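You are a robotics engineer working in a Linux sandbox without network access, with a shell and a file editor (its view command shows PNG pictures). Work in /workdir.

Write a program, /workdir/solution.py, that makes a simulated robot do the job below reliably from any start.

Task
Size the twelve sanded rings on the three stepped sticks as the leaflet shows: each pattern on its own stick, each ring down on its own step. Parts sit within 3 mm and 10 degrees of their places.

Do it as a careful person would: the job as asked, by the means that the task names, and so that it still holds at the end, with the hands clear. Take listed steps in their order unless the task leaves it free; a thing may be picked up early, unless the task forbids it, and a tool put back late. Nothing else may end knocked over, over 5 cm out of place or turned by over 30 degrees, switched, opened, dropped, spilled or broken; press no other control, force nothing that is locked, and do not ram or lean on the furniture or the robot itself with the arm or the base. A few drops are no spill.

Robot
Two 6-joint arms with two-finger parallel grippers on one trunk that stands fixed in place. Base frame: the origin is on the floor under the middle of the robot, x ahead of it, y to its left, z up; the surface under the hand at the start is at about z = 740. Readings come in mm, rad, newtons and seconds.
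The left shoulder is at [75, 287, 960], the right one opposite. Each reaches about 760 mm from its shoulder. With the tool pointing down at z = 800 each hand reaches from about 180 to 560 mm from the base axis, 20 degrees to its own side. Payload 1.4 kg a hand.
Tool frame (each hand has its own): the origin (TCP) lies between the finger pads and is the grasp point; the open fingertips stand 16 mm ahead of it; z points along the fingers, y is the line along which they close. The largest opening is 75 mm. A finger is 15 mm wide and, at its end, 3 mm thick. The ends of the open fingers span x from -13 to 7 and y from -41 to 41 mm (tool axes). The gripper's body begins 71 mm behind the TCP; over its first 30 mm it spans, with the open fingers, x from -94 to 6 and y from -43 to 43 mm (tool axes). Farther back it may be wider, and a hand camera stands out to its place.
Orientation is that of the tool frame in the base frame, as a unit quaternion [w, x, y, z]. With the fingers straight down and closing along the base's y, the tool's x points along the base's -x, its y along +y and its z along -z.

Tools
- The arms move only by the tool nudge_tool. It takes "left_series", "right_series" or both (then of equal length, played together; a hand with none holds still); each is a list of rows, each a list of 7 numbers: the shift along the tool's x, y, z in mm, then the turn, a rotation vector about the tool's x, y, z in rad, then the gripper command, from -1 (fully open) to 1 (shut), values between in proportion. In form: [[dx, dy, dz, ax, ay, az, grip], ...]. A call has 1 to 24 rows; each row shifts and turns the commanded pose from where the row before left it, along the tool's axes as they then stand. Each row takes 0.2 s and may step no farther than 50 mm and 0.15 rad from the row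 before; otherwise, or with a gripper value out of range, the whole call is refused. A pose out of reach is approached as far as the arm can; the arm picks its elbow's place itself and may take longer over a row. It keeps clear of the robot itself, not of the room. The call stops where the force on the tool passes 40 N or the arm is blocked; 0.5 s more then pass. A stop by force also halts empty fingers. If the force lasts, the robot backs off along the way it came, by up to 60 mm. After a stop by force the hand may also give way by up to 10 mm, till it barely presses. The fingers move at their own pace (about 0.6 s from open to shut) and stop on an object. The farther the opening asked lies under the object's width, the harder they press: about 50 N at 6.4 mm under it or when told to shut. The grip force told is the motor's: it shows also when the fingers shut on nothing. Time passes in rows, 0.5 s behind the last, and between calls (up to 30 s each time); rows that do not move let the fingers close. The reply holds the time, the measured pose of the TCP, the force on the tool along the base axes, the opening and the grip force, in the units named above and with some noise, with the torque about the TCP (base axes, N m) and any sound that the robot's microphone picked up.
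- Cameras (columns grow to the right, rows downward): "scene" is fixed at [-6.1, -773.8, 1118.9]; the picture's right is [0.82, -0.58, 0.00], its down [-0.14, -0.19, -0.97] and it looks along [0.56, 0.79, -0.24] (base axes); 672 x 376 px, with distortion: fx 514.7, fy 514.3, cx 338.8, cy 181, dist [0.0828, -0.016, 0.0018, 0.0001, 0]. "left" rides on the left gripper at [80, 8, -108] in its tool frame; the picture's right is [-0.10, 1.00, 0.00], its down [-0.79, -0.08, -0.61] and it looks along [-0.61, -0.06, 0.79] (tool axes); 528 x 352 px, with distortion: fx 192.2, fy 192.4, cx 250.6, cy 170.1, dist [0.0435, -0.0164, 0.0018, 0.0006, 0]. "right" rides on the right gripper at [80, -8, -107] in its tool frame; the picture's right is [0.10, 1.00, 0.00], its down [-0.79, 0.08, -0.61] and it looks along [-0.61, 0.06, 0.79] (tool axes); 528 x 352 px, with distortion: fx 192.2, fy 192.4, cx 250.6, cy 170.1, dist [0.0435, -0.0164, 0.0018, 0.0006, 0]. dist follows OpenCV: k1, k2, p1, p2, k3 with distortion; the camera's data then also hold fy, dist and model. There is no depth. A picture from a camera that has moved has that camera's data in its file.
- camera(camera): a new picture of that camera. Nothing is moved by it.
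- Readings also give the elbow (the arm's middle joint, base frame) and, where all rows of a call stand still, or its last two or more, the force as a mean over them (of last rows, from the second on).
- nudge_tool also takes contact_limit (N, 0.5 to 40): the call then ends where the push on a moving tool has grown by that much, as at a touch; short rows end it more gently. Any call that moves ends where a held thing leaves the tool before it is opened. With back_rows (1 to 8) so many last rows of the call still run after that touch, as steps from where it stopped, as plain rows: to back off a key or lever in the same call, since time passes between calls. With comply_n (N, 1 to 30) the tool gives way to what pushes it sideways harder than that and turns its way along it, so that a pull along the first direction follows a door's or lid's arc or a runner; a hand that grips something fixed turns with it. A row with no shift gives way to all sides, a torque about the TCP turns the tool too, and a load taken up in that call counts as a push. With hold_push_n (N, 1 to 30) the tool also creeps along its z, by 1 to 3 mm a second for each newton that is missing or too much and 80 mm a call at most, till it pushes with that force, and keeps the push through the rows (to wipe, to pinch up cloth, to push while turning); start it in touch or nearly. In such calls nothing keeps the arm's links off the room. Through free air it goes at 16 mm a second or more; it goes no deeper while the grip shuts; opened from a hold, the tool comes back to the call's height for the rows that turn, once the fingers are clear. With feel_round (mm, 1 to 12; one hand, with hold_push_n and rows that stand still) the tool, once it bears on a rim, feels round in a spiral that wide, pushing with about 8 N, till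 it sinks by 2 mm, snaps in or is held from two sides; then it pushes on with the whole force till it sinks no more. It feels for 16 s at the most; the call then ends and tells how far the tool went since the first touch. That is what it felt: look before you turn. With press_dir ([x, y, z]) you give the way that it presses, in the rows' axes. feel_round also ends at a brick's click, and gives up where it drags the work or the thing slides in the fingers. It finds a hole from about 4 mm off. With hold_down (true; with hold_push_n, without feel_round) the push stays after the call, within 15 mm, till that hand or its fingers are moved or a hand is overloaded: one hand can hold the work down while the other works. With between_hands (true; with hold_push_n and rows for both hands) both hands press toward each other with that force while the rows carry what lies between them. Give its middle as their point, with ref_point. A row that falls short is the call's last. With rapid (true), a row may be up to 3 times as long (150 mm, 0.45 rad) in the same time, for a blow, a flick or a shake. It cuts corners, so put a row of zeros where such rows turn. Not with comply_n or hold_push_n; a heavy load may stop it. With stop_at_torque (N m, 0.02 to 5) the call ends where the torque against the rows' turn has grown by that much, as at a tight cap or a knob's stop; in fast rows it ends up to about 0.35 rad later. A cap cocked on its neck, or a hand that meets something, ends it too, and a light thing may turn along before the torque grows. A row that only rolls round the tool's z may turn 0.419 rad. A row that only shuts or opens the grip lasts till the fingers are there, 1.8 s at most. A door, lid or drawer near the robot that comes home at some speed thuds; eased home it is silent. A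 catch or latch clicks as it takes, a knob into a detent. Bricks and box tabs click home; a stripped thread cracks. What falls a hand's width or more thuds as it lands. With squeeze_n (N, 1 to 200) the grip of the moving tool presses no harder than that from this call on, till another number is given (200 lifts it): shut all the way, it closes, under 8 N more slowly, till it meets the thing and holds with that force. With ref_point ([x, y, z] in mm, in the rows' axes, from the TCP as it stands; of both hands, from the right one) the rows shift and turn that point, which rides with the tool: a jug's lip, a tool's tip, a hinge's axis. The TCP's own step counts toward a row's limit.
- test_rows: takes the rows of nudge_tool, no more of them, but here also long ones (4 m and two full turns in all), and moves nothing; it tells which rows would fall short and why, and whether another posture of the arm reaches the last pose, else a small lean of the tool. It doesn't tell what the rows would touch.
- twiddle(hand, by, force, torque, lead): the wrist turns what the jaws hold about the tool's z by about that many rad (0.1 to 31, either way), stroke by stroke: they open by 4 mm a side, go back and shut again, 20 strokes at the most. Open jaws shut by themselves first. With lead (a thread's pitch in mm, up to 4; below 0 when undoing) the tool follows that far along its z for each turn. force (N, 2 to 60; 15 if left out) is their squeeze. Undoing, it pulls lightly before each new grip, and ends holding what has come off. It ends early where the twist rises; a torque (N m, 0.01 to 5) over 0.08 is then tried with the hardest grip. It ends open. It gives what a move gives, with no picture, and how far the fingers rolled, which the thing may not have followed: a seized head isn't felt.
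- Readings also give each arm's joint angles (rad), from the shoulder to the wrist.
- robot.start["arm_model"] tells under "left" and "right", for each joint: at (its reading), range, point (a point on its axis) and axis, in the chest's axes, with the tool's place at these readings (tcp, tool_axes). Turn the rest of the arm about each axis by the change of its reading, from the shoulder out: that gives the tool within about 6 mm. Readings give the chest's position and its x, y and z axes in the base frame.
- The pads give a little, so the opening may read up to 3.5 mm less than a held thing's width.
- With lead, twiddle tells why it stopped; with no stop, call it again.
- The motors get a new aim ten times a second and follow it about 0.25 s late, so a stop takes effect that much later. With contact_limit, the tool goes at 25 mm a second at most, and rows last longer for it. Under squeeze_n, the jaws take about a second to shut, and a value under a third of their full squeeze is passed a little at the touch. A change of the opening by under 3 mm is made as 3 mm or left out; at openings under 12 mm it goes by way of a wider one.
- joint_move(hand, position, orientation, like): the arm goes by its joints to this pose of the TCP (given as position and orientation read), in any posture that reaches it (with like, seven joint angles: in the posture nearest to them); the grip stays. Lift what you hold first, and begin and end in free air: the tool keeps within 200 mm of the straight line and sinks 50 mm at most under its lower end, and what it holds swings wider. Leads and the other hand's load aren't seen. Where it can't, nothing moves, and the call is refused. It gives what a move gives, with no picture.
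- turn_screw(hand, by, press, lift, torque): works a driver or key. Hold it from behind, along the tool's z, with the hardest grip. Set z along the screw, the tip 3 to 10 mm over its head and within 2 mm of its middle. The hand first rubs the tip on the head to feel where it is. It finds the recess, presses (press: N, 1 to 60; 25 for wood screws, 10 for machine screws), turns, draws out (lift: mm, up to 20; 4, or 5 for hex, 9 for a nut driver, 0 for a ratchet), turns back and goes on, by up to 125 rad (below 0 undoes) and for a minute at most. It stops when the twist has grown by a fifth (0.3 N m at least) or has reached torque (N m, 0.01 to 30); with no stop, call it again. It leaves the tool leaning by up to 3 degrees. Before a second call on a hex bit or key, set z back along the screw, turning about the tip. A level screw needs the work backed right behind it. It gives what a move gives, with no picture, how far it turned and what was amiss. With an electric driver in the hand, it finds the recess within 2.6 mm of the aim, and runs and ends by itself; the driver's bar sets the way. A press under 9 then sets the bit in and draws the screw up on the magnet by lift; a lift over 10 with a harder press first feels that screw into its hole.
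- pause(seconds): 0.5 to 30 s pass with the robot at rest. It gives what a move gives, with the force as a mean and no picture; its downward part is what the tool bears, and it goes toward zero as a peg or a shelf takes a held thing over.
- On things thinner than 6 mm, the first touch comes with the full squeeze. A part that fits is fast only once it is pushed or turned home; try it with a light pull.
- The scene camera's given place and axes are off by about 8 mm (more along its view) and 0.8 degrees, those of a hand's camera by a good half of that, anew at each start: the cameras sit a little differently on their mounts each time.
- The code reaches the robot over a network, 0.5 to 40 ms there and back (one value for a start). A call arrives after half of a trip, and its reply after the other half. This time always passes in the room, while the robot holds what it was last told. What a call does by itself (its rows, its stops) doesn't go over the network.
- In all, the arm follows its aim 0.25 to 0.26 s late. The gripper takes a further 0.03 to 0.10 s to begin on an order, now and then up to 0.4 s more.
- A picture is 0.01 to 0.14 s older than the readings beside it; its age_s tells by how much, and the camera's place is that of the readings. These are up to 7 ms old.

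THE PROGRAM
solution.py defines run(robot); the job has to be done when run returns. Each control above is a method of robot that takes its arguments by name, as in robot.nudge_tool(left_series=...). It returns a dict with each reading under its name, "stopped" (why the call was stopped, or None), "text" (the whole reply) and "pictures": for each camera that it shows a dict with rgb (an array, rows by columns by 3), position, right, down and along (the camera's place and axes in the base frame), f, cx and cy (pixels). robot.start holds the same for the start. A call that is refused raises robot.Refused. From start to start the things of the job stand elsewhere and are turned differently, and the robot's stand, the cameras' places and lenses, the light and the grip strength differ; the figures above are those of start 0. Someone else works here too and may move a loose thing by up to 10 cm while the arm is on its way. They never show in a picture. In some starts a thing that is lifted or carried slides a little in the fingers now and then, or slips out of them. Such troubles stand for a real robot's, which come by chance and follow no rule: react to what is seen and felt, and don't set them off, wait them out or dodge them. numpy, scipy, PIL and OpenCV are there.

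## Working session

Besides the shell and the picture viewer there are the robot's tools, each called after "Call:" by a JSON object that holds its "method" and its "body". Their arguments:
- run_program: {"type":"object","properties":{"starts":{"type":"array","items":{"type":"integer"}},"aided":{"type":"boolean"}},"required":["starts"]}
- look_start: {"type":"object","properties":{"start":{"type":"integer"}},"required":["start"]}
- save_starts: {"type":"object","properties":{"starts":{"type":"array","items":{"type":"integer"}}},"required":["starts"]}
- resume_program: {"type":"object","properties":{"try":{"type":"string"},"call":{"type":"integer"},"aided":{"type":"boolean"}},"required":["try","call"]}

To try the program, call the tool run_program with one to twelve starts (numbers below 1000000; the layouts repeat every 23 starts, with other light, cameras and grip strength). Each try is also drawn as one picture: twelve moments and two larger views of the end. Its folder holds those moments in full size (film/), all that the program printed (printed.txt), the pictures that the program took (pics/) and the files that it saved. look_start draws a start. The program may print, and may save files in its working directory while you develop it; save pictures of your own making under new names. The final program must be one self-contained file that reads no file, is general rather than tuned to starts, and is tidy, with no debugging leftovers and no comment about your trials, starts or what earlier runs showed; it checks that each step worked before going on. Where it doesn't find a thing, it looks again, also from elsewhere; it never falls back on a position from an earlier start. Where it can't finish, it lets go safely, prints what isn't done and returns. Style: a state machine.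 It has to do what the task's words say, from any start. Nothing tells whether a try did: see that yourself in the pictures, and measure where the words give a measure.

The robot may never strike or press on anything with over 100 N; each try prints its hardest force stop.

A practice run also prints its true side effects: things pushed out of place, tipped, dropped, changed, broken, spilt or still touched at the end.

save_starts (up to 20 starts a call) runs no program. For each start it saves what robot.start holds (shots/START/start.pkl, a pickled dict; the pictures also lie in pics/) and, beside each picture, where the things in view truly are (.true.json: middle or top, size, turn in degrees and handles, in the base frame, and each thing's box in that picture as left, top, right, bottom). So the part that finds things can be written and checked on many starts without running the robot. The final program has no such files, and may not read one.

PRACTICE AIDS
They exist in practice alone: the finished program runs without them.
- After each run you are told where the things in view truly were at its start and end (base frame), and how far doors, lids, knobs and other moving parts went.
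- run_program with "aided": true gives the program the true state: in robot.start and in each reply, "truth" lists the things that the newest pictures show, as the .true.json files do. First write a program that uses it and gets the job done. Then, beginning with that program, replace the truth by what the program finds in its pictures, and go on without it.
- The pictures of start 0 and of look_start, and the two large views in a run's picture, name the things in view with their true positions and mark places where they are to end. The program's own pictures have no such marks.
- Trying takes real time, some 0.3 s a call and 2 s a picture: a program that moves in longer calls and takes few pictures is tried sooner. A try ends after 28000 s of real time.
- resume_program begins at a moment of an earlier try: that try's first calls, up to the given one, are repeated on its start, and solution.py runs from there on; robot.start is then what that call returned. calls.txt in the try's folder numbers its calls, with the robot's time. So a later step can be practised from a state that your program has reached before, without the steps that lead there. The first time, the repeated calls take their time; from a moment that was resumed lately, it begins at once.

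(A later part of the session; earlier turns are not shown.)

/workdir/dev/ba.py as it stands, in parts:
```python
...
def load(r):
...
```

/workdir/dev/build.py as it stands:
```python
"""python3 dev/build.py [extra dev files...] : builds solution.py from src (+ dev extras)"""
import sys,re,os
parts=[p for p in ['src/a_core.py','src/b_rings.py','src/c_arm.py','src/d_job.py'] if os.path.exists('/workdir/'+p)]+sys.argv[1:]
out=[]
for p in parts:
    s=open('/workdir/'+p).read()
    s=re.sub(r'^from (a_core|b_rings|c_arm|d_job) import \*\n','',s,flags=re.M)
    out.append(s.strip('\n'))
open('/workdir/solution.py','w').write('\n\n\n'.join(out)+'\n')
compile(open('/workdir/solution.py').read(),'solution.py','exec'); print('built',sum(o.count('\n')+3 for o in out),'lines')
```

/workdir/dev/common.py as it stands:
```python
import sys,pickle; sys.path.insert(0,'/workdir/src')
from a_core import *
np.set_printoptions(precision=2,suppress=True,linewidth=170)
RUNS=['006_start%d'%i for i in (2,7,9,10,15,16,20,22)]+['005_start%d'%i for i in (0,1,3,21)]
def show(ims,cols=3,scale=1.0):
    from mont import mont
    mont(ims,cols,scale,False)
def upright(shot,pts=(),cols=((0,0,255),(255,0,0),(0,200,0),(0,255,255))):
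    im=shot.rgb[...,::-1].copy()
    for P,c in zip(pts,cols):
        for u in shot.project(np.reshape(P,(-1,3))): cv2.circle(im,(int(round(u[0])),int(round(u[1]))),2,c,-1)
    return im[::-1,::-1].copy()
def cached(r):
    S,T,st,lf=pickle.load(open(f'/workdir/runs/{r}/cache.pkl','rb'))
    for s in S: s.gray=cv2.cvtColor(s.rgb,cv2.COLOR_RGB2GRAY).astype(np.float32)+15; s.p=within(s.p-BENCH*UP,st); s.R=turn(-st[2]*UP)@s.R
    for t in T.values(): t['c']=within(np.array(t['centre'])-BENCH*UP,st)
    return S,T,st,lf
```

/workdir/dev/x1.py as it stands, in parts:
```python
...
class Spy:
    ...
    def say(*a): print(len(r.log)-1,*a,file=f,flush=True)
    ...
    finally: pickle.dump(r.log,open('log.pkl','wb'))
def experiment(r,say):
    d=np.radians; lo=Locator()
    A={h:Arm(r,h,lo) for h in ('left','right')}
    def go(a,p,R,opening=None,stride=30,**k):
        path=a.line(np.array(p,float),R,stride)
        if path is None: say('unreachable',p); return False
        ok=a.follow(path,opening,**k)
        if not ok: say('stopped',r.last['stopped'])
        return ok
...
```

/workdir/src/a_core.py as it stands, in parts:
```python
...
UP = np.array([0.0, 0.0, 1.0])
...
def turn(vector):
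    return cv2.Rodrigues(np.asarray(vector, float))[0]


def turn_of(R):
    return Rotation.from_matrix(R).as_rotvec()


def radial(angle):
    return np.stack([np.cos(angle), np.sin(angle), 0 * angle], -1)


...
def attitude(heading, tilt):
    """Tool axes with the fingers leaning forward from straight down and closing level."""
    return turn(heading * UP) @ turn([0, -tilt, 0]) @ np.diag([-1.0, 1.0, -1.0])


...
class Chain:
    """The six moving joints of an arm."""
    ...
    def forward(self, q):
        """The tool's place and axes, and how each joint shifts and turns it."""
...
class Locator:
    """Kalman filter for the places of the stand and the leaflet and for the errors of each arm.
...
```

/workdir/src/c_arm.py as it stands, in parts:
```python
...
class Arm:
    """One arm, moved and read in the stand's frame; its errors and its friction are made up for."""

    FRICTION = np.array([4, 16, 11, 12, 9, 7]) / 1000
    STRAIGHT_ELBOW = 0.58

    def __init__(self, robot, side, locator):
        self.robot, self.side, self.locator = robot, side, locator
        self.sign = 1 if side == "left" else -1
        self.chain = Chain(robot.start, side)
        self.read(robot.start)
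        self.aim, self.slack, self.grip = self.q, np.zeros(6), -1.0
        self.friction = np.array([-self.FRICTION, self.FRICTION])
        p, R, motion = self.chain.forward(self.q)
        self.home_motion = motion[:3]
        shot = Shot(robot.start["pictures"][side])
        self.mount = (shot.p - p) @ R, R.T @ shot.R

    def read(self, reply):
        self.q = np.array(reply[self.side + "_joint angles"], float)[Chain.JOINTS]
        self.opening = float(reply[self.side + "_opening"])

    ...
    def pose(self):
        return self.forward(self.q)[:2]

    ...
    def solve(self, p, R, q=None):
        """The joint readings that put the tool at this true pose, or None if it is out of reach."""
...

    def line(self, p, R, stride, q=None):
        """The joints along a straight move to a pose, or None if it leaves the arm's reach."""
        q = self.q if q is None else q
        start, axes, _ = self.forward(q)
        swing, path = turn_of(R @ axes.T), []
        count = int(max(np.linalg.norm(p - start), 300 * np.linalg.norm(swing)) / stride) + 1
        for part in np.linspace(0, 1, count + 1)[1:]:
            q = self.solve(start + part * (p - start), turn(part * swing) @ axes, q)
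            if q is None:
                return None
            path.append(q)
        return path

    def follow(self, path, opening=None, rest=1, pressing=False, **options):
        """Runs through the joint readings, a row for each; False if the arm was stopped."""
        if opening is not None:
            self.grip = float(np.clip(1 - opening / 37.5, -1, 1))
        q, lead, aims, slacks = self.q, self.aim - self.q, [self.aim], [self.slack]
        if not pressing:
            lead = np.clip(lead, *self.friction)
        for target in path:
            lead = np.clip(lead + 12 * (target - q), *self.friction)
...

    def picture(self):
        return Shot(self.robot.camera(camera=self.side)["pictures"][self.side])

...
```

View /workdir/v/a.png

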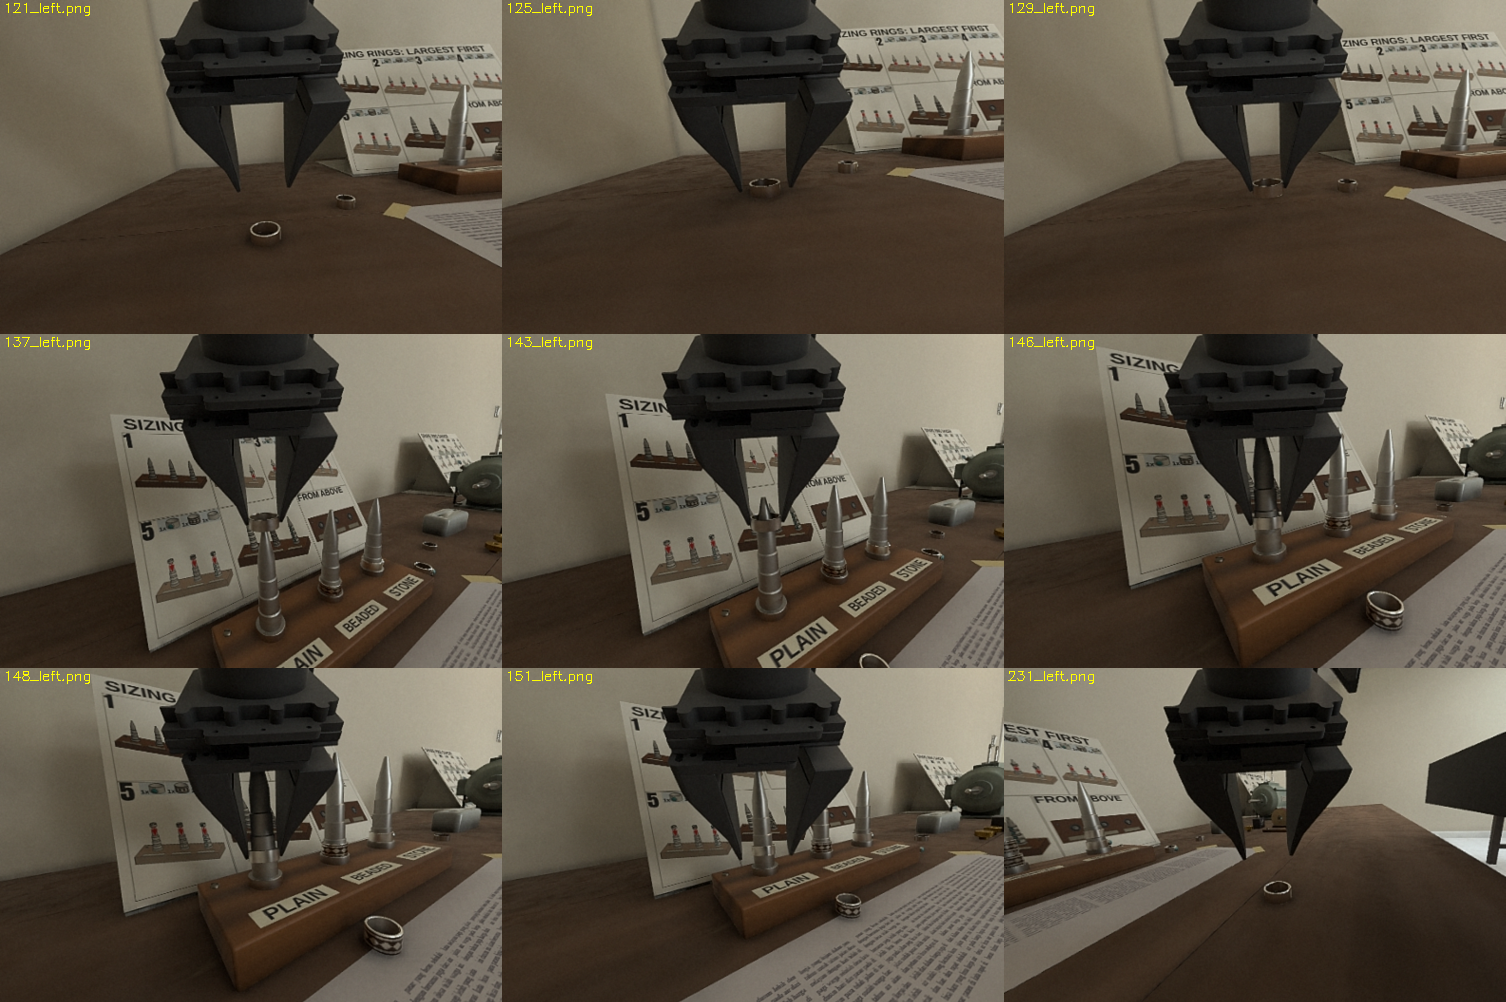

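```bash
cd /workdir; grep -n '' runs/008_start2/log.txt | sed -n '127,133p' | cut -c1-200; python3 - <<'E'
import sys; sys.path.insert(0,'dev')
from common import *
L=pickle.load(open('runs/008_start2/log.pkl','rb'))
ims=[o['pictures'][k['camera']]['rgb'][::-1,::-1,::-1][100:300,150:420] for n,k,o in L[334:348] if n=='camera']
show(ims,3,2)
E
```

```text
127:332 released [ 0.  0. 72.] 1 -31.0
128:333 small turquoise ring no plan [-57. 269.   0.]
129:333 == small beaded band [-73.  46.   0.] right [40.  30.  22.9]
130:339 low errors [ 2.1 -0.9  9. ] [ 1.  -0.6  7.4] [ 1.  -0.6  7.4] rot [-0.1 -0.2 -0.3] F [-6.3, -3.9, 10.4]
131:343 grasp errors [ 1.  -0.6 15.4] [-0.  -0.1 13.1] [ 0.9 -0.7 12.9] [ 1.7 -1.2 12. ] [ 1.5 -0.8 10.5] rot [-1.3 -0.6 -0.9] F [-23.2, -10.6, 28.7]
132:344 located True [ 1.5 -0.8 10.6]
133:345 opening 28.9 0.0 [0. 0. 7.]
```

View /workdir/v/a.png

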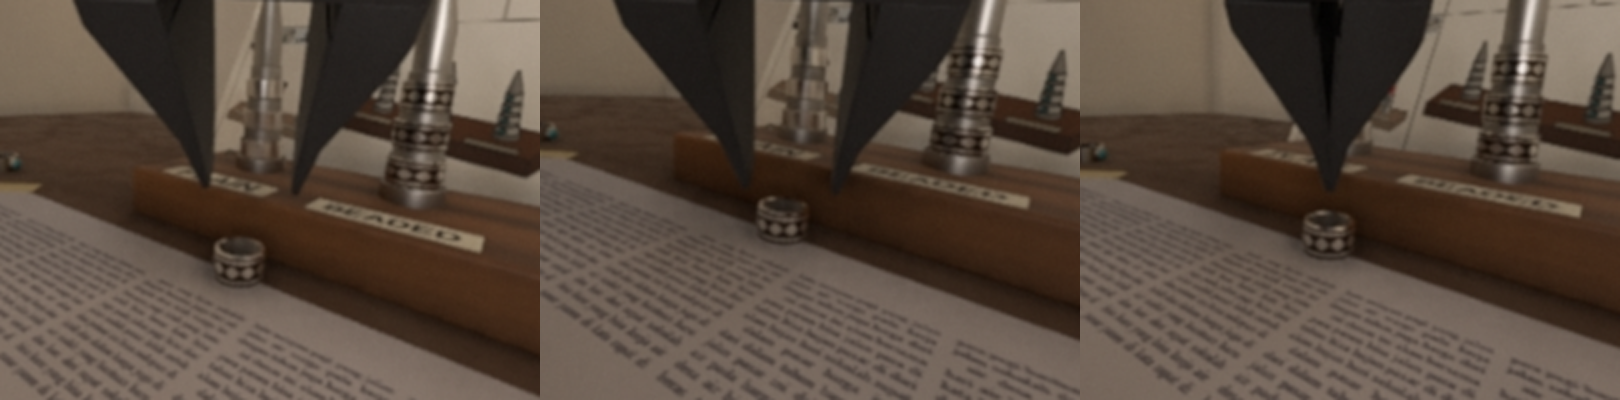

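```bash
cd /workdir/dev; cat > m1.py <<'E'
from common import *
def qR(q): return Rotation.from_quat([q[1],q[2],q[3],q[0]]).as_matrix()
def ik(ch,p,R,q):
    for _ in range(20):
        a,B,M=ch.forward(q); e=np.r_[p-a,turn_of(R@B.T)]; q=q+np.linalg.solve(M,e)
        if np.abs(e).max()<1e-5: break
    return q
def series(run):
    L=pickle.load(open(f'/workdir/runs/{run}/log.pkl','rb')); st=L[0][2]; out={}
    for h in ('left','right'):
        ch=Chain(st,h); q=np.array(st[h+'_joint angles'])[Chain.JOINTS]; p,R,_=ch.forward(q); aim=q; D=[]
        for i,(n,k,o) in enumerate(L):
            if n!='nudge_tool' or h+'_series' not in k: continue
            for r in k[h+'_series']: p=p+R@r[:3]; R=R@turn(r[3:6])
            q1=np.array(o[h+'_joint angles'])[Chain.JOINTS]
            if o['stopped']: break
            a1=ik(ch,p,R,q1); D.append((i,aim,a1,q,q1,len(k[h+'_series']),o['text'])); aim,q=a1,q1
        out[h]=D
    return out
if __name__=='__main__':
    np.set_printoptions(precision=0,suppress=True,linewidth=170,formatter={'float':lambda x:'%5.0f'%np.clip(x,-999,999)})
    D=series('008_start2')['left']
    for i,a0,a1,q0,q1,n,t in D[10:62]: print(i,'%2d'%n,'daim',(a1-a0)*1e3,'dq',(q1-q0)*1e3,'lag',(a1-q1)*1e3,'q2 %.2f'%q1[2])
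E
python3 m1.py
```

```text
100  6 daim [    3   244   189  -429     3   -19] dq [    1   241   175  -428     4    -7] lag [    2    13     4   -11     9    -8] q2 2.07
102  4 daim [    1    84    22  -101     5     7] dq [    0    84    26  -108     3     0] lag [    3    13    -0    -3    11    -2] q2 2.10
103  2 daim [    0     1    -3    24     1     8] dq [    2     2     0     7     5     3] lag [    1    12    -3    14     7     3] q2 2.10
104  2 daim [   -8    25     4   -48   -19   -15] dq [   -2    24     2   -31    -3    -3] lag [   -5    12    -1    -3    -9    -9] q2 2.10
106  7 daim [   -0    -0     0     0    -0    -0] dq [   -1     0     0     2    -4     0] lag [   -4    12    -1    -5    -5    -9] q2 2.10
107  5 daim [    7  -107   -25   123    17     1] dq [    3   -78   -14   106     4    -2] lag [    1   -17   -12    12     8    -6] q2 2.08
109  5 daim [   -9  -257  -164   414     0    14] dq [   -7  -255  -169   421     0     0] lag [   -1   -19    -7     5     8     7] q2 1.92
110 12 daim [  473   781  -999   500   -19   -14] dq [  470   756  -999   506    -5     2] lag [    2     6    12    -2    -6    -9] q2 0.64
111  3 daim [    2   -31    57   -33    -1    16] dq [    1     3    60   -18     0     1] lag [    3   -28     9   -17    -7     6] q2 0.69
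112  3 daim [    0    -9     7   -18     0     1] dq [    0   -10     7   -17     0     0] lag [    3   -27     9   -18    -7     7] q2 0.70
113  2 daim [    0    -8     2    -6    -0     0] dq [    2   -11     3   -16     0     6] lag [    1   -25     9    -7    -7     1] q2 0.70
114  2 daim [   -1    -2     1    26     0     0] dq [   -2   -19    26    12    -4    -2] lag [    2    -7   -16     7    -3     3] q2 0.73
116  2 daim [    1    26    -8   -35    16     0] dq [    2     2     0   -29     7     2] lag [    1    16   -25     1     7     1] q2 0.73
117  2 daim [   -2     2     0    21   -13     0] dq [    0     0    13     1    -3     0] lag [   -2    18   -38    21    -3     1] q2 0.74
118  2 daim [   -3    -1     1    -0     5    -0] dq [   -2     0    -6     7     1     0] lag [   -3    17   -30    14     1     1] q2 0.74
119  2 daim [    6     1   -10     2    -6    -0] dq [    2     5   -29    13    -7     0] lag [    1    13   -12     3     2     1] q2 0.71
120  8 daim [    0     3   118  -117    14     0] dq [    0     3   118  -112     9     0] lag [    1    13   -12    -1     7     2] q2 0.83
122 13 daim [    1    59   138  -198    -7     1] dq [    4    58   121  -187     2     1] lag [   -2    14     5   -13    -2     2] q2 0.95
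124  6 daim [   -9    23    19   -39    -6     0] dq [   -6    14     5   -19    -2     0] lag [   -5    23    19   -33    -5     2] q2 0.95
126  5 daim [    0     0    -0     0     0     0] dq [    2    -2     0     2     2     0] lag [   -7    25    19   -35    -7     2] q2 0.95
127  6 daim [    4  -263   381  -162     5    -1] dq [   -2  -220   400  -192     0     0] lag [   -1   -19     0    -4    -2     1] q2 1.35
129  5 daim [   -9  -127  -189   309    -3   -16] dq [   -8  -125  -178   295    -2   -10] lag [   -2   -21   -11     9    -4    -5] q2 1.18
130 17 daim [ -787  -906   702   768   -48  -334] dq [ -784  -925   705   769   -56  -333] lag [   -5    -2   -14     8     4    -6] q2 1.88
198 19 daim [  999   675  -280  -926    51   334] dq [  999   661  -280  -912    63   335] lag [    2    13   -14    -6    -8    -6] q2 1.60
199  6 daim [    6   207   191  -376    -2     9] dq [    5   201   170  -370    -3     3] lag [    2    18     7   -12    -7    -1] q2 1.77
201  4 daim [    4    69     7   -76    -1     3] dq [    5    64    12   -75     0     0] lag [    1    23     2   -13    -8     2] q2 1.78
202  2 daim [    1     2   -26     4    -0    -0] dq [    0     6    -4    -2    -4     0] lag [    2    19   -20    -7    -5     2] q2 1.78
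203  2 daim [    0   -22    19    21    -3     0] dq [    2     0     0     3    -5     0] lag [    0    -3    -1    10    -3     2] q2 1.78
204  2 daim [   -0    41     6   -46    -1    -0] dq [    0    17     6   -29     0     0] lag [   -0    21    -0    -7    -4     2] q2 1.78
205  2 daim [   -0     1   -24    24     0     0] dq [    0     4    -7     7     2     0] lag [   -0    18   -17    10    -6     2] q2 1.78
206  2 daim [   -1   -21    23   -15    -0    -0] dq [    0    -2     3    -4    -2     2] lag [   -1    -1     2    -1    -4    -0] q2 1.78
207  2 daim [   -1    -1     0    15     0     0] dq [    0     0     0    -2     2     0] lag [   -2    -2     3    16    -6     0] q2 1.78
209  7 daim [   -0     0     0     0     0     0] dq [    0     0     4    -1    -4     0] lag [   -2    -2    -1    17    -2     0] q2 1.78
210  6 daim [   -7   -77   -32    87     7     0] dq [   -5   -65   -18    90     0     0] lag [   -4   -14   -15    14     6     0] q2 1.77
212  5 daim [   -2  -216  -153   367    -7    -0] dq [   -4  -213  -160   369    -3    -5] lag [   -2   -18    -8    12     2     5] q2 1.61
213 13 daim [ -587   563  -938   402    14    -1] dq [ -581   540  -957   415     8    -5] lag [   -8     5    11    -0     8     9] q2 0.65
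214  3 daim [   -5   -30    39   -46   -14    -0] dq [   -5     0    19   -24    -1     3] lag [   -7   -24    31   -22    -5     6] q2 0.67
215  2 daim [   -1    -2    26    -9    -0     0] dq [    0     0    44   -20     0     2] lag [   -8   -26    12   -12    -6     4] q2 0.71
216  2 daim [    0    -0   -18    23    -0     0] dq [    0    -4     0     6    -2     1] lag [   -8   -23    -6     6    -4     3] q2 0.71
217  2 daim [    0    -3     1   -21    14    -0] dq [   -2    -5   -23     0     2    -1] lag [   -6   -21    18   -15     8     4] q2 0.69
219  2 daim [   12    -1    27   -13    -6     0] dq [    5     0    32   -16     0     1] lag [    1   -22    13   -12     3     3] q2 0.72
220  2 daim [  -11    -1   -13     6    -9     0] dq [   -5    -2   -11     7     0    -1] lag [   -5   -21    11   -13    -6     4] q2 0.71
221  2 daim [   11     4    11    -5    -0    -0] dq [    5     2     4    -4    -6     1] lag [    1   -19    18   -14    -0     3] q2 0.71
222  2 daim [  -10    -3     3    -2    14     0] dq [   -5    -5    16    -8     4    -1] lag [   -4   -18     5    -8    10     4] q2 0.73
223  6 daim [   10    31    88   -94     2    -0] dq [    5     1    75   -88     7     1] lag [    1    12    18   -14     5     3] q2 0.81
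225 11 daim [   -7    38   115  -149   -15     0] dq [   -3    37   110  -136    -7     0] lag [   -3    13    23   -27    -3     3] q2 0.92
227  5 daim [    9    19    27   -47    10    -0] dq [    5     9    34   -50     2     0] lag [    0    23    16   -23     5     3] q2 0.95
229  5 daim [   -0    -0     0    -0     0     0] dq [    0     3     0     0     0     0] lag [    0    20    16   -23     5     3] q2 0.95
230  6 daim [    3  -257   383  -159     1    -7] dq [    4  -220   397  -177     1     0] lag [   -0   -17     2    -5     5    -3] q2 1.35
232  5 daim [   -6  -106  -188   307   -11    -9] dq [   -6  -108  -170   287    -5    -6] lag [    0   -15   -17    14    -1    -7] q2 1.18
233 17 daim [ -790  -901   690   744   -37  -322] dq [ -787  -911   688   745   -42  -327] lag [   -3    -5   -15    14     4    -2] q2 1.86
370  9 daim [  628   113   456  -999    48   333] dq [  620   101   435  -999    40   321] lag [    5     7     6    -0    12    10] q2 2.30
```

```bash
cd /workdir/dev; cat > m2.py <<'E'
from m1 import *
np.set_printoptions(precision=1,suppress=True,linewidth=170)
for run in ('008_start0','008_start2'):
  for h,D in series(run).items():
    X=np.array([np.r_[(q1-q0),(a1-q1),q1,n] for i,a0,a1,q0,q1,n,t in D]); slow=(np.abs(X[:,:6]).max(1)/X[:,18]<0.025)
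    for name,m in (('near',X[:,14]>1.2),('far',X[:,14]<=1.2)):
        o=[]
        for j in range(6):
            for sg in (1,-1):
                v=X[slow&m&(sg*X[:,j]>0.006),6+j]*1e3; o.append('%4.0f±%-2.0f'%(np.median(v),1.48*np.median(abs(v-np.median(v)))) if len(v)>2 else '   --  ')
        print(run[-6:],h[0],name.ljust(4),*o)
E
python3 m2.py
```

```text
start0 l near    --      --     12±4   -21±3     6±1    -7±1    10±2    -8±4     --      --      3±3     --  
start0 l far     --      --     12±3     --     10±10   -6±13    6±5   -14±9     4±0     --      5±1     --  
start0 r near    --     -1±0    17±4   -20±6    12±10   -7±3    -0±7   -15±8     --      --      --      --  
start0 r far     --      --     15±3     --     14±11   -1±10   -6±7   -16±8     --      --      --      --  
start2 l near    --      --     19±6     --      --    -15±3    13±2    -7±5     --      --      --      --  
start2 l far     --      --     15±4   -25±4     9±10    6±17    6±6   -12±10    7±1    -1±2     --      --  
start2 r near    --      --     15±4   -21±7    19±7    -3±7     2±6   -16±14    0±7    -2±3     --      --  
start2 r far     --      --     11±4     --     13±6     1±2    -1±3   -14±5     --      --      --      --  
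```

```bash
cd /workdir; python3 - <<'E'
s=open('src/c_arm.py').read()
a=s.index("    def follow("); b=s.index("    def picture(")
s=s[:a]+'''    def toward(self, p, R):
        """The least change of the joints that mends a small miss, sparing those that would reverse."""
        at, axes, motion = self.forward(self.q)
        scale = np.repeat([1, self.TURN_WEIGHT], 3)
        motion, miss, cost = motion * scale[:, None], np.r_[p - at, turn_of(R @ axes.T)] * scale, np.full(6, self.DAMP)
        for _ in range(3):
            step = np.linalg.solve(motion.T @ motion + np.diag(cost ** 2), motion.T @ miss)
            cost = np.where(step * self.way < 0, self.REVERSE * self.FRICTION / 0.016, cost)
        return self.q + step

    TURN_WEIGHT, DAMP, REVERSE, SURE = 100, 40.0, 400, 0.8

    def follow(self, path, opening=None, rest=1, **options):
        """Runs through the joint readings, a row for each; False if the arm was stopped."""
        if opening is not None:
            self.grip = float(np.clip(1 - opening / 37.5, -1, 1))
        q, lead, aims = self.q, self.aim - self.q, [self.aim]
        slack, way = self.slack, self.way
        for target in path:
            low, high = self.friction.mean(0) + self.SURE * np.outer([-0.5, 0.5], np.diff(self.friction, axis=0))
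            stuck = np.abs(self.stuck) * (self.stuck * (target - q) > 0) * (len(aims) == 1)
            lead = np.clip(lead + 12 * (target - q), np.minimum(lead - stuck, low), np.maximum(lead + stuck, high))
            aims.append(target + np.clip(lead, -self.FRICTION - 0.025, self.FRICTION + 0.025))
            slack = np.clip(slack + (target - q) / 0.003, -1, 1)
            q = target
        poses, rows = [self.chain.forward(aim) for aim in aims], []
        for (p0, R0, _), (p1, R1, _) in zip(poses, poses[1:]):
            swing = turn_of(R0.T @ R1)
            parts = int(max(np.linalg.norm(p1 - p0) / 49, np.linalg.norm(swing) / 0.148)) + 1
            rows += [[*((p1 - p0) @ R0 @ turn(swing * k / parts) / parts), *(swing / parts)] for k in range(parts)]
        rows = [[float(x) for x in row] + [self.grip] for row in rows + [[0] * 6] * rest]
        before = self.q
        for first in range(0, len(rows), 24):
            reply = self.robot.nudge_tool(**{self.side + "_series": rows[first:first + 24]}, **options)
            self.read(reply)
            if reply["stopped"]:
                self.aim = self.q
                return False
        lead = np.clip(aims[-1] - self.q, -self.FRICTION - 0.03, self.FRICTION + 0.03)
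        self.aim, self.slack = self.q + lead, slack
        if len(path):
            self.way = np.sign(lead - self.friction.mean(0))
            asked, moved = q - before, self.q - before
            self.stuck = 0.3 * self.FRICTION * np.sign(asked) * (np.abs(asked) > 0.001) * (moved * np.sign(asked) < 0.3 * np.abs(asked))
            for friction, way in zip(self.friction, (-1, 1)):
                friction += 0.25 * (lead - friction) * (moved * way > 0.006) * (slack * way > 0.99) * (np.abs(asked).max() < 0.04 * len(rows))
        return True

'''+s[b:]
s=s.replace("        self.friction = np.array([-self.FRICTION, self.FRICTION])\n","        self.friction = np.array([-self.FRICTION, self.FRICTION])\n        self.way, self.stuck = np.zeros(6), np.zeros(6)\n")
s=s.replace("FRICTION = np.array([4, 16, 11, 12, 9, 7]) / 1000","FRICTION = np.array([4, 17, 10, 10, 6, 6]) / 1000")
open('src/c_arm.py','w').write(s)
x=open('dev/x1.py').read()
open('dev/spy.py','w').write(x[:x.index('def experiment')])
open('dev/x1.py','w').write(x[x.index('def experiment'):])
E
cat > dev/x2.py <<'E'
def experiment(r,say):
    d=np.radians; lo=Locator(); lo.state[:3]=0
    A={h:Arm(r,h,lo) for h in ('left','right')}; rng=np.random.default_rng(int(r.start['left_position'][0]*1000)); out=[]
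    def go(a,p,R,opening=None,stride=30,**k): return a.follow(a.line(np.array(p,float),R,stride),opening,**k)
    for a in A.values(): go(a,[280,380*a.sign,260],attitude(0,d(10)))
    for a in A.values():
        for i in range(24):
            var=(i//2)%4; far=i%2
            while True:
                rad=rng.uniform(610,650) if far else rng.uniform(300,560); ang=-a.sign*rng.uniform(0.7,0.95) if far else -a.sign*rng.uniform(0,0.9)
                p=a.chain.points[0]*[1,1,0]+rad*radial(np.array(ang))+UP*(150 if far else 90); R=attitude(ang+(0 if far else rng.uniform(-.6,.6)),d(45 if far else 40))
                if p[0]<540 and a.solve(p+UP*25,R) is not None and (far or p[0]<480): break
            go(a,p+UP*(25 if far else 130),R)
            if not far: go(a,p+UP*35,R,rest=2)
            p=p+rng.normal(0,1.2,3); go(a,p+UP*9,R,stride=10); E=[]
            a.TURN_WEIGHT,a.DAMP,a.REVERSE=[(100,40.,400),(100,40.,400),(60,60.,60),(100,40.,1000)][var]
            E.append(a.pose()[0]-p-UP*9); go(a,p,R,stride=6)
            for k in range(5):
                E.append(a.pose()[0]-p)
                if k<4: a.follow([a.solve(p,R,a.q) if var==0 else a.toward(p,R)])
            out.append((var,far,np.array(E),np.linalg.norm(turn_of(a.pose()[1]@R.T)))); go(a,p+UP*(25 if far else 130),R)
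        say(a.friction*1e3); go(a,[280,380*a.sign,260],attitude(0,d(10)))
    pickle.dump(out,open('out.pkl','wb'))
E
python3 dev/build.py dev/spy.py dev/x2.py
```

```text
built 558 lines
```

Call:
{"method": "run_program", "body": {"starts": [1,22], "aided": true}}

```text
start 1: the program crashed; ended at 2 s after 1 calls; force stops 0; side effects: none; picture: runs/009_start1/film.png
truly, at the start (base frame, mm): largest plain band middle [381.0, 115.0, 745.0], turned 54.0 degrees; large plain band middle [538.0, -24.0, 745.0], turned -92.0 degrees; medium plain band middle [635.0, 271.0, 745.0], turned 118.0 degrees; small plain band middle [505.0, 140.0, 745.0], turned 141.0 degrees; largest beaded band middle [559.0, -182.0, 746.0], turned -6.0 degrees; large beaded band middle [565.0, 146.0, 747.0], turned -86.0 degrees; medium beaded band middle [521.0, 302.0, 747.0], turned 113.0 degrees; small beaded band middle [527.0, 240.0, 747.0], turned 22.0 degrees; largest turquoise ring middle [505.0, 42.0, 746.0], turned -180.0 degrees; large turquoise ring middle [425.0, 21.0, 745.0], turned -104.0 degrees; medium turquoise ring middle [428.0, 156.0, 745.0], turned -13.0 degrees; small turquoise ring middle [638.0, 339.0, 745.0], turned -66.0 degrees
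truly, at the end (base frame, mm): largest plain band middle [381.0, 115.0, 745.0], turned 54.0 degrees; large plain band middle [538.0, -24.0, 745.0], turned -92.0 degrees; medium plain band middle [635.0, 271.0, 745.0], turned 118.0 degrees; small plain band middle [505.0, 140.0, 745.0], turned 141.0 degrees; largest beaded band middle [559.0, -182.0, 746.0], turned -6.0 degrees; large beaded band middle [565.0, 146.0, 747.0], turned -86.0 degrees; medium beaded band middle [521.0, 302.0, 747.0], turned 113.0 degrees; small beaded band middle [527.0, 240.0, 747.0], turned 22.0 degrees; largest turquoise ring middle [505.0, 42.0, 746.0], turned -180.0 degrees; large turquoise ring middle [425.0, 21.0, 745.0], turned -104.0 degrees; medium turquoise ring middle [428.0, 156.0, 745.0], turned -13.0 degrees; small turquoise ring middle [638.0, 339.0, 745.0], turned -66.0 degrees
Traceback (most recent call last):
  File "solution.py", line 530, in run
    try: experiment(r,say)
         ~~~~~~~~~~^^^^^^^
  File "solution.py", line 538, in experiment
    for a in A.values(): go(a,[280,380*a.sign,260],attitude(0,d(10)))
                         ~~^^^^^^^^^^^^^^^^^^^^^^^^^^^^^^^^^^^^^^^^^^
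  File "solution.py", line 537, in go
    def go(a,p,R,opening=None,stride=30,**k): return a.follow(a.line(np.array(p,float),R,stride),opening,**k)
                                                     ~~~~~~~~^^^^^^^^^^^^^^^^^^^^^^^^^^^^^^^^^^^^^^^^^^^^^^^^
  File "solution.py", line 441, in follow
    for target in path:
                  ^^^^
TypeError: 'NoneType' object is not iterable

start 22: the program crashed; ended at 198 s after 148 calls; force stops 0; side effects: none; picture: runs/009_start22/film.png
truly, at the start (base frame, mm): largest plain band middle [376.0, -163.0, 745.0], turned -17.0 degrees; large plain band middle [638.0, -226.0, 745.0], turned 45.0 degrees; medium plain band middle [520.0, 112.0, 745.0], turned -92.0 degrees; small plain band middle [516.0, -84.0, 745.0], turned -84.0 degrees; largest beaded band middle [380.0, 81.0, 746.0], turned -19.0 degrees; large beaded band middle [542.0, 209.0, 747.0], turned -35.0 degrees; medium beaded band middle [583.0, 163.0, 747.0], turned -4.0 degrees; small beaded band middle [567.0, -268.0, 746.0], turned 92.0 degrees; largest turquoise ring middle [522.0, 54.0, 746.0], turned -60.0 degrees; large turquoise ring middle [419.0, -75.0, 745.0], turned -89.0 degrees; medium turquoise ring middle [372.0, 32.0, 745.0], turned -157.0 degrees; small turquoise ring middle [431.0, 99.0, 745.0], turned 62.0 degrees; emery drum middle [512.0, -395.0, 774.0], turned -90.0 degrees; brass thumb nut middle [607.0, -310.0, 748.0], turned 90.0 degrees
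truly, at the end (base frame, mm): largest plain band middle [376.0, -163.0, 745.0], turned -17.0 degrees; large plain band middle [638.0, -226.0, 745.0], turned 45.0 degrees; medium plain band middle [520.0, 112.0, 745.0], turned -92.0 degrees; small plain band middle [516.0, -84.0, 745.0], turned -84.0 degrees; largest beaded band middle [380.0, 81.0, 746.0], turned -19.0 degrees; large beaded band middle [542.0, 209.0, 747.0], turned -35.0 degrees; medium beaded band middle [583.0, 163.0, 747.0], turned -4.0 degrees; small beaded band middle [567.0, -268.0, 746.0], turned 92.0 degrees; largest turquoise ring middle [522.0, 54.0, 746.0], turned -60.0 degrees; large turquoise ring middle [419.0, -75.0, 745.0], turned -89.0 degrees; medium turquoise ring middle [372.0, 32.0, 745.0], turned -157.0 degrees; small turquoise ring middle [431.0, 99.0, 745.0], turned 62.0 degrees; brass thumb nut middle [607.0, -310.0, 748.0], turned 90.0 degrees; brass thumb nut middle [607.0, -368.0, 748.0], turned 90.0 degrees; emery drum middle [512.0, -395.0, 774.0], turned -90.0 degrees; leaflet middle [841.0, -48.0, 873.0], turned -97.0 degrees
Traceback (most recent call last):
  File "solution.py", line 530, in run
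    try: experiment(r,say)
         ~~~~~~~~~~^^^^^^^
  File "solution.py", line 548, in experiment
    p=p+rng.normal(0,1.2,3); go(a,p+UP*9,R,stride=10); E=[]
                             ~~^^^^^^^^^^^^^^^^^^^^^^
  File "solution.py", line 537, in go
    def go(a,p,R,opening=None,stride=30,**k): return a.follow(a.line(np.array(p,float),R,stride),opening,**k)
                                                     ~~~~~~~~^^^^^^^^^^^^^^^^^^^^^^^^^^^^^^^^^^^^^^^^^^^^^^^^
  File "solution.py", line 441, in follow
    for target in path:
                  ^^^^
TypeError: 'NoneType' object is not iterable
```

```bash
cd /workdir/dev; python3 - <<'E'
from common import *
from c_arm import *
for i in range(23):
    st=pickle.load(open(f'/workdir/shots/{i}/start.pkl','rb'))
    print(i,np.array(st['left_position']),np.array(st['left_joint angles'])[Chain.JOINTS],np.array(st['right_position']),np.array(st['right_joint angles'])[Chain.JOINTS])
E
```

```text
0 [ 254.2   98.6 1016.5] [0.7  0.15 1.51 1.46 1.56 0.69] [ 254.8 -102.9 1016. ] [0.69 0.14 1.53 1.46 1.58 0.69]
1 [ 307.5  255.2 1016. ] [0.16 0.07 1.61 1.44 1.58 0.16] [ 270.4  -40.2 1017.4] [0.79 0.36 1.25 1.52 1.56 0.79]
2 [ 317.1  239.  1015.8] [0.2  0.13 1.54 1.46 1.58 0.2 ] [ 399.7 -304.1  883.5] [-0.01  0.46  1.63  1.03  1.58 -0.01]
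3 [ 303.4  145.6 1016.7] [0.5  0.21 1.45 1.48 1.58 0.5 ] [ 255.2 -469.1 1014.5] [-0.61  0.08  1.61  1.45  1.58 -0.6 ]
4 [ 296.4  153.6 1016.9] [0.48 0.17 1.5  1.47 1.56 0.48] [ 263.1  -81.6 1016.3] [0.73 0.22 1.43 1.48 1.58 0.73]
5 [ 257.9   96.9 1015.7] [0.7  0.17 1.5  1.47 1.58 0.7 ] [ 263.3  -80.6 1015.9] [0.73 0.22 1.43 1.48 1.58 0.73]
6 [ 291.2  163.6 1016. ] [0.46 0.13 1.54 1.46 1.57 0.45] [ 278.8 -444.1 1013.3] [-0.49  0.1   1.58  1.45  1.59 -0.48]
7 [ 288.   272.7 1015.3] [0.11 0.01 1.68 1.45 1.58 0.1 ] [ 399.  -301.6  884.5] [-0.01  0.46  1.63  1.03  1.57 -0.01]
8 [ 296.   158.6 1015.6] [0.47 0.16 1.5  1.47 1.58 0.47] [ 250.7 -107.  1016.3] [0.68 0.12 1.55 1.46 1.56 0.68]
9 [ 254.9   95.8 1016.7] [0.7  0.15 1.51 1.46 1.56 0.69] [ 270.3 -447.6 1012.3] [-0.52  0.09  1.6   1.45  1.58 -0.52]
10 [ 318.4  235.4 1015.8] [0.21 0.14 1.53 1.46 1.57 0.21] [ 262.6  -71.9 1016.4] [0.74 0.25 1.4  1.48 1.56 0.74]
11 [ 283.4  277.  1015.5] [ 0.09 -0.01  1.69  1.45  1.58  0.09] [ 398.1 -304.1  884.5] [-0.01  0.46  1.63  1.04  1.58 -0.01]
12 [ 258.    94.5 1015.7] [0.71 0.18 1.49 1.47 1.58 0.7 ] [ 257.1 -100.9 1016.4] [0.69 0.14 1.52 1.45 1.58 0.69]
13 [ 303.7  138.5 1015.9] [0.52 0.24 1.41 1.49 1.58 0.51] [ 265.   -65.2 1016.8] [0.75 0.27 1.37 1.49 1.56 0.75]
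14 [ 302.2  257.8 1016. ] [0.15 0.06 1.62 1.45 1.58 0.15] [ 293.7 -411.6 1013.6] [-0.38  0.12  1.57  1.46  1.59 -0.37]
15 [ 293.5  411.4 1013.3] [-0.37  0.12  1.57  1.46  1.59 -0.37] [ 304.9 -249.5 1016.1] [0.17 0.08 1.6  1.46 1.56 0.16]
16 [ 268.3   40.3 1016.1] [0.81 0.38 1.23 1.55 1.58 0.8 ] [ 321.9 -228.  1016.4] [0.23 0.16 1.5  1.47 1.56 0.22]
17 [ 280.4  182.9 1015.8] [0.41 0.06 1.62 1.45 1.57 0.41] [ 284.  -433.2 1013.1] [-0.45  0.11  1.58  1.45  1.59 -0.45]
18 [ 301.7  149.3 1016.5] [0.48 0.19 1.47 1.46 1.57 0.48] [ 261.9  -73.6 1016.7] [0.74 0.24 1.41 1.48 1.56 0.73]
19 [ 286.1  172.3 1016.2] [0.44 0.1  1.57 1.46 1.56 0.43] [ 275.7 -445.4 1013.2] [-0.5   0.1   1.59  1.45  1.59 -0.5 ]
20 [ 262.4   83.2 1016.6] [0.73 0.21 1.44 1.48 1.58 0.72] [ 301.2 -155.5 1020.6] [0.47 0.16 1.48 1.46 1.58 0.47]
21 [ 262.5  298.4 1014.9] [ 0.01 -0.1   1.78  1.45  1.58  0.01] [ 398.8 -298.1  884.8] [ 0.01  0.46  1.63  1.04  1.57 -0.01]
22 [ 270.3  454.4 1014.3] [-0.54  0.1   1.59  1.45  1.59 -0.53] [ 301.1 -142.5 1016.8] [0.5  0.21 1.45 1.48 1.56 0.5 ]
```

```bash
cd /workdir; python3 - <<'E'
s=open('src/c_arm.py').read()
a=s.index("    def line("); b=s.index("    def toward(")
s=s[:a]+'''    def line(self, p, R, stride):
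        """The joints along a straight move to a pose, or None if that is out of reach."""
        start, axes = self.pose()
        swing, path = turn_of(R @ axes.T), [self.q]
        count = int(max(np.linalg.norm(p - start), 300 * np.linalg.norm(swing)) / stride) + 1
        for part in np.linspace(0, 1, count + 1)[1:]:
            q = self.solve(start + part * (p - start), turn(part * swing) @ axes, path[-1])
            path += [] if q is None else [q]
        return None if q is None else path[1:]

'''+s[b:]
open('src/c_arm.py','w').write(s)
E
sed -i 's/a.solve(p+UP\*25,R) is not None/a.solve(p+UP*25+6*radial(np.array(ang)),R) is not None/' dev/x2.py; python3 dev/build.py dev/spy.py dev/x2.py
```

```text
built 555 lines
```

Call:
{"method": "run_program", "body": {"starts": [1,22], "aided": true}}

```text
start 1: the program ran to its end; ended at 538 s after 412 calls; force stops 0; side effects: none; picture: runs/010_start1/film.png
truly, at the start (base frame, mm): largest plain band middle [381.0, 115.0, 745.0], turned 54.0 degrees; large plain band middle [538.0, -24.0, 745.0], turned -92.0 degrees; medium plain band middle [635.0, 271.0, 745.0], turned 118.0 degrees; small plain band middle [505.0, 140.0, 745.0], turned 141.0 degrees; largest beaded band middle [559.0, -182.0, 746.0], turned -6.0 degrees; large beaded band middle [565.0, 146.0, 747.0], turned -86.0 degrees; medium beaded band middle [521.0, 302.0, 747.0], turned 113.0 degrees; small beaded band middle [527.0, 240.0, 747.0], turned 22.0 degrees; largest turquoise ring middle [505.0, 42.0, 746.0], turned -180.0 degrees; large turquoise ring middle [425.0, 21.0, 745.0], turned -104.0 degrees; medium turquoise ring middle [428.0, 156.0, 745.0], turned -13.0 degrees; small turquoise ring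 middle [638.0, 339.0, 745.0], turned -66.0 degrees
truly, at the end (base frame, mm): largest plain band middle [381.0, 115.0, 745.0], turned 54.0 degrees; large plain band middle [538.0, -24.0, 745.0], turned -92.0 degrees; medium plain band middle [635.0, 271.0, 745.0], turned 118.0 degrees; small plain band middle [505.0, 140.0, 745.0], turned 141.0 degrees; largest beaded band middle [559.0, -182.0, 746.0], turned -6.0 degrees; large beaded band middle [565.0, 146.0, 747.0], turned -86.0 degrees; medium beaded band middle [521.0, 302.0, 747.0], turned 113.0 degrees; small beaded band middle [527.0, 240.0, 747.0], turned 22.0 degrees; largest turquoise ring middle [505.0, 42.0, 746.0], turned -180.0 degrees; large turquoise ring middle [425.0, 21.0, 745.0], turned -104.0 degrees; medium turquoise ring middle [428.0, 156.0, 745.0], turned -13.0 degrees; small turquoise ring middle [638.0, 339.0, 745.0], turned -66.0 degrees; emery drum middle [512.0, -345.0, 774.0], turned -90.0 degrees; steel flange middle [512.0, -405.0, 765.0], turned -90.0 degrees; hard felt wheel middle [512.0, -470.0, 772.0], turned -90.0 degrees; black capacitor middle [607.0, -380.0, 756.0], turned -84.0 degrees

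start 22: the program ran to its end; ended at 553 s after 412 calls; force stops 0; side effects: none; picture: runs/010_start22/film.png
truly, at the start (base frame, mm): largest plain band middle [376.0, -163.0, 745.0], turned -17.0 degrees; large plain band middle [638.0, -226.0, 745.0], turned 45.0 degrees; medium plain band middle [520.0, 112.0, 745.0], turned -92.0 degrees; small plain band middle [516.0, -84.0, 745.0], turned -84.0 degrees; largest beaded band middle [380.0, 81.0, 746.0], turned -19.0 degrees; large beaded band middle [542.0, 209.0, 747.0], turned -35.0 degrees; medium beaded band middle [583.0, 163.0, 747.0], turned -4.0 degrees; small beaded band middle [567.0, -268.0, 746.0], turned 92.0 degrees; largest turquoise ring middle [522.0, 54.0, 746.0], turned -60.0 degrees; large turquoise ring middle [419.0, -75.0, 745.0], turned -89.0 degrees; medium turquoise ring middle [372.0, 32.0, 745.0], turned -157.0 degrees; small turquoise ring middle [431.0, 99.0, 745.0], turned 62.0 degrees; emery drum middle [512.0, -395.0, 774.0], turned -90.0 degrees; brass thumb nut middle [607.0, -310.0, 748.0], turned 90.0 degrees
truly, at the end (base frame, mm): largest plain band middle [376.0, -163.0, 745.0], turned -17.0 degrees; large plain band middle [638.0, -226.0, 745.0], turned 45.0 degrees; medium plain band middle [520.0, 112.0, 745.0], turned -92.0 degrees; small plain band middle [516.0, -84.0, 745.0], turned -84.0 degrees; largest beaded band middle [380.0, 81.0, 746.0], turned -19.0 degrees; large beaded band middle [542.0, 209.0, 747.0], turned -35.0 degrees; medium beaded band middle [583.0, 163.0, 747.0], turned -4.0 degrees; small beaded band middle [567.0, -268.0, 746.0], turned 92.0 degrees; largest turquoise ring middle [522.0, 54.0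, 746.0], turned -60.0 degrees; large turquoise ring middle [419.0, -75.0, 745.0], turned -89.0 degrees; medium turquoise ring middle [372.0, 32.0, 745.0], turned -157.0 degrees; small turquoise ring middle [431.0, 99.0, 745.0], turned 62.0 degrees; emery drum middle [512.0, -395.0, 774.0], turned -90.0 degrees; steel flange middle [512.0, -455.0, 765.0], turned -90.0 degrees; hard felt wheel middle [512.0, -520.0, 772.0], turned -90.0 degrees; black capacitor middle [607.0, -430.0, 756.0], turned -84.0 degrees
```

```bash
cd /workdir; cat > dev/m3.py <<'E'
import sys,pickle,glob,numpy as np
np.set_printoptions(precision=1,suppress=True,linewidth=170)
O=sum([pickle.load(open(f,'rb')) for f in glob.glob(f'runs/{sys.argv[1]}*/out.pkl')],[])
for far in (0,1):
  for v in sorted({o[0] for o in O}):
    E=np.array([np.linalg.norm(o[2],axis=1) for o in O if o[:2]==(v,far)]); print(far,v,len(E),'rms',np.sqrt((E**2).mean(0)),'max',E.max(0),'rot',np.degrees(max(o[3] for o in O if o[:2]==(v,far))).round(1))
E
python3 dev/m3.py 010; cat runs/010*/log.txt
```

```text
0 0 12 rms [3.3 3.  2.9 3.3 3.  3. ] max [7.2 7.6 7.6 7.6 7.  7. ] rot 1.0
0 1 12 rms [2.4 3.  3.2 3.1 2.7 2.8] max [4.7 8.3 8.3 8.3 8.3 8.3] rot 0.7
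0 2 12 rms [3.1 2.4 2.7 2.9 2.5 2. ] max [5.7 4.  3.9 6.  5.5 4.1] rot 0.7
0 3 12 rms [2.6 1.8 1.4 1.2 2.  1.9] max [5.3 2.7 2.1 1.5 4.1 3.3] rot 0.6
1 0 12 rms [5.3 3.3 2.9 3.8 4.9 2.9] max [10.5  5.8  5.3  6.5  8.7  5.7] rot 0.8
1 1 12 rms [4.9 3.6 3.5 2.9 3.3 2.3] max [7.8 6.1 6.5 5.9 6.9 3.6] rot 0.6
1 2 12 rms [4.5 2.7 5.7 3.2 3.  6. ] max [ 9.5  3.8 11.5  5.5  4.8 14.3] rot 1.4
1 3 12 rms [4.  3.4 3.8 3.5 2.7 1.8] max [7.5 6.1 6.8 5.7 5.3 3.3] rot 0.6
206 [[ -3.6 -12.8   5.8  -6.5  -2.2 -11.8]
 [  3.9  20.4  18.1  16.9   9.6   6. ]]
411 [[ -3.4 -22.   -2.8 -15.7  -9.1  -8.6]
 [  3.2  16.6  10.7   3.5   7.    4.7]]
206 [[ -4.4 -15.6   6.4 -29.1 -20.5  -7.2]
 [  8.5  37.4  17.8 -12.9   1.4  12.1]]
411 [[-19.8 -13.9   6.6 -22.1 -24.8   0.2]
 [ -4.6  33.8  22.6   0.2   5.4  32.1]]
```

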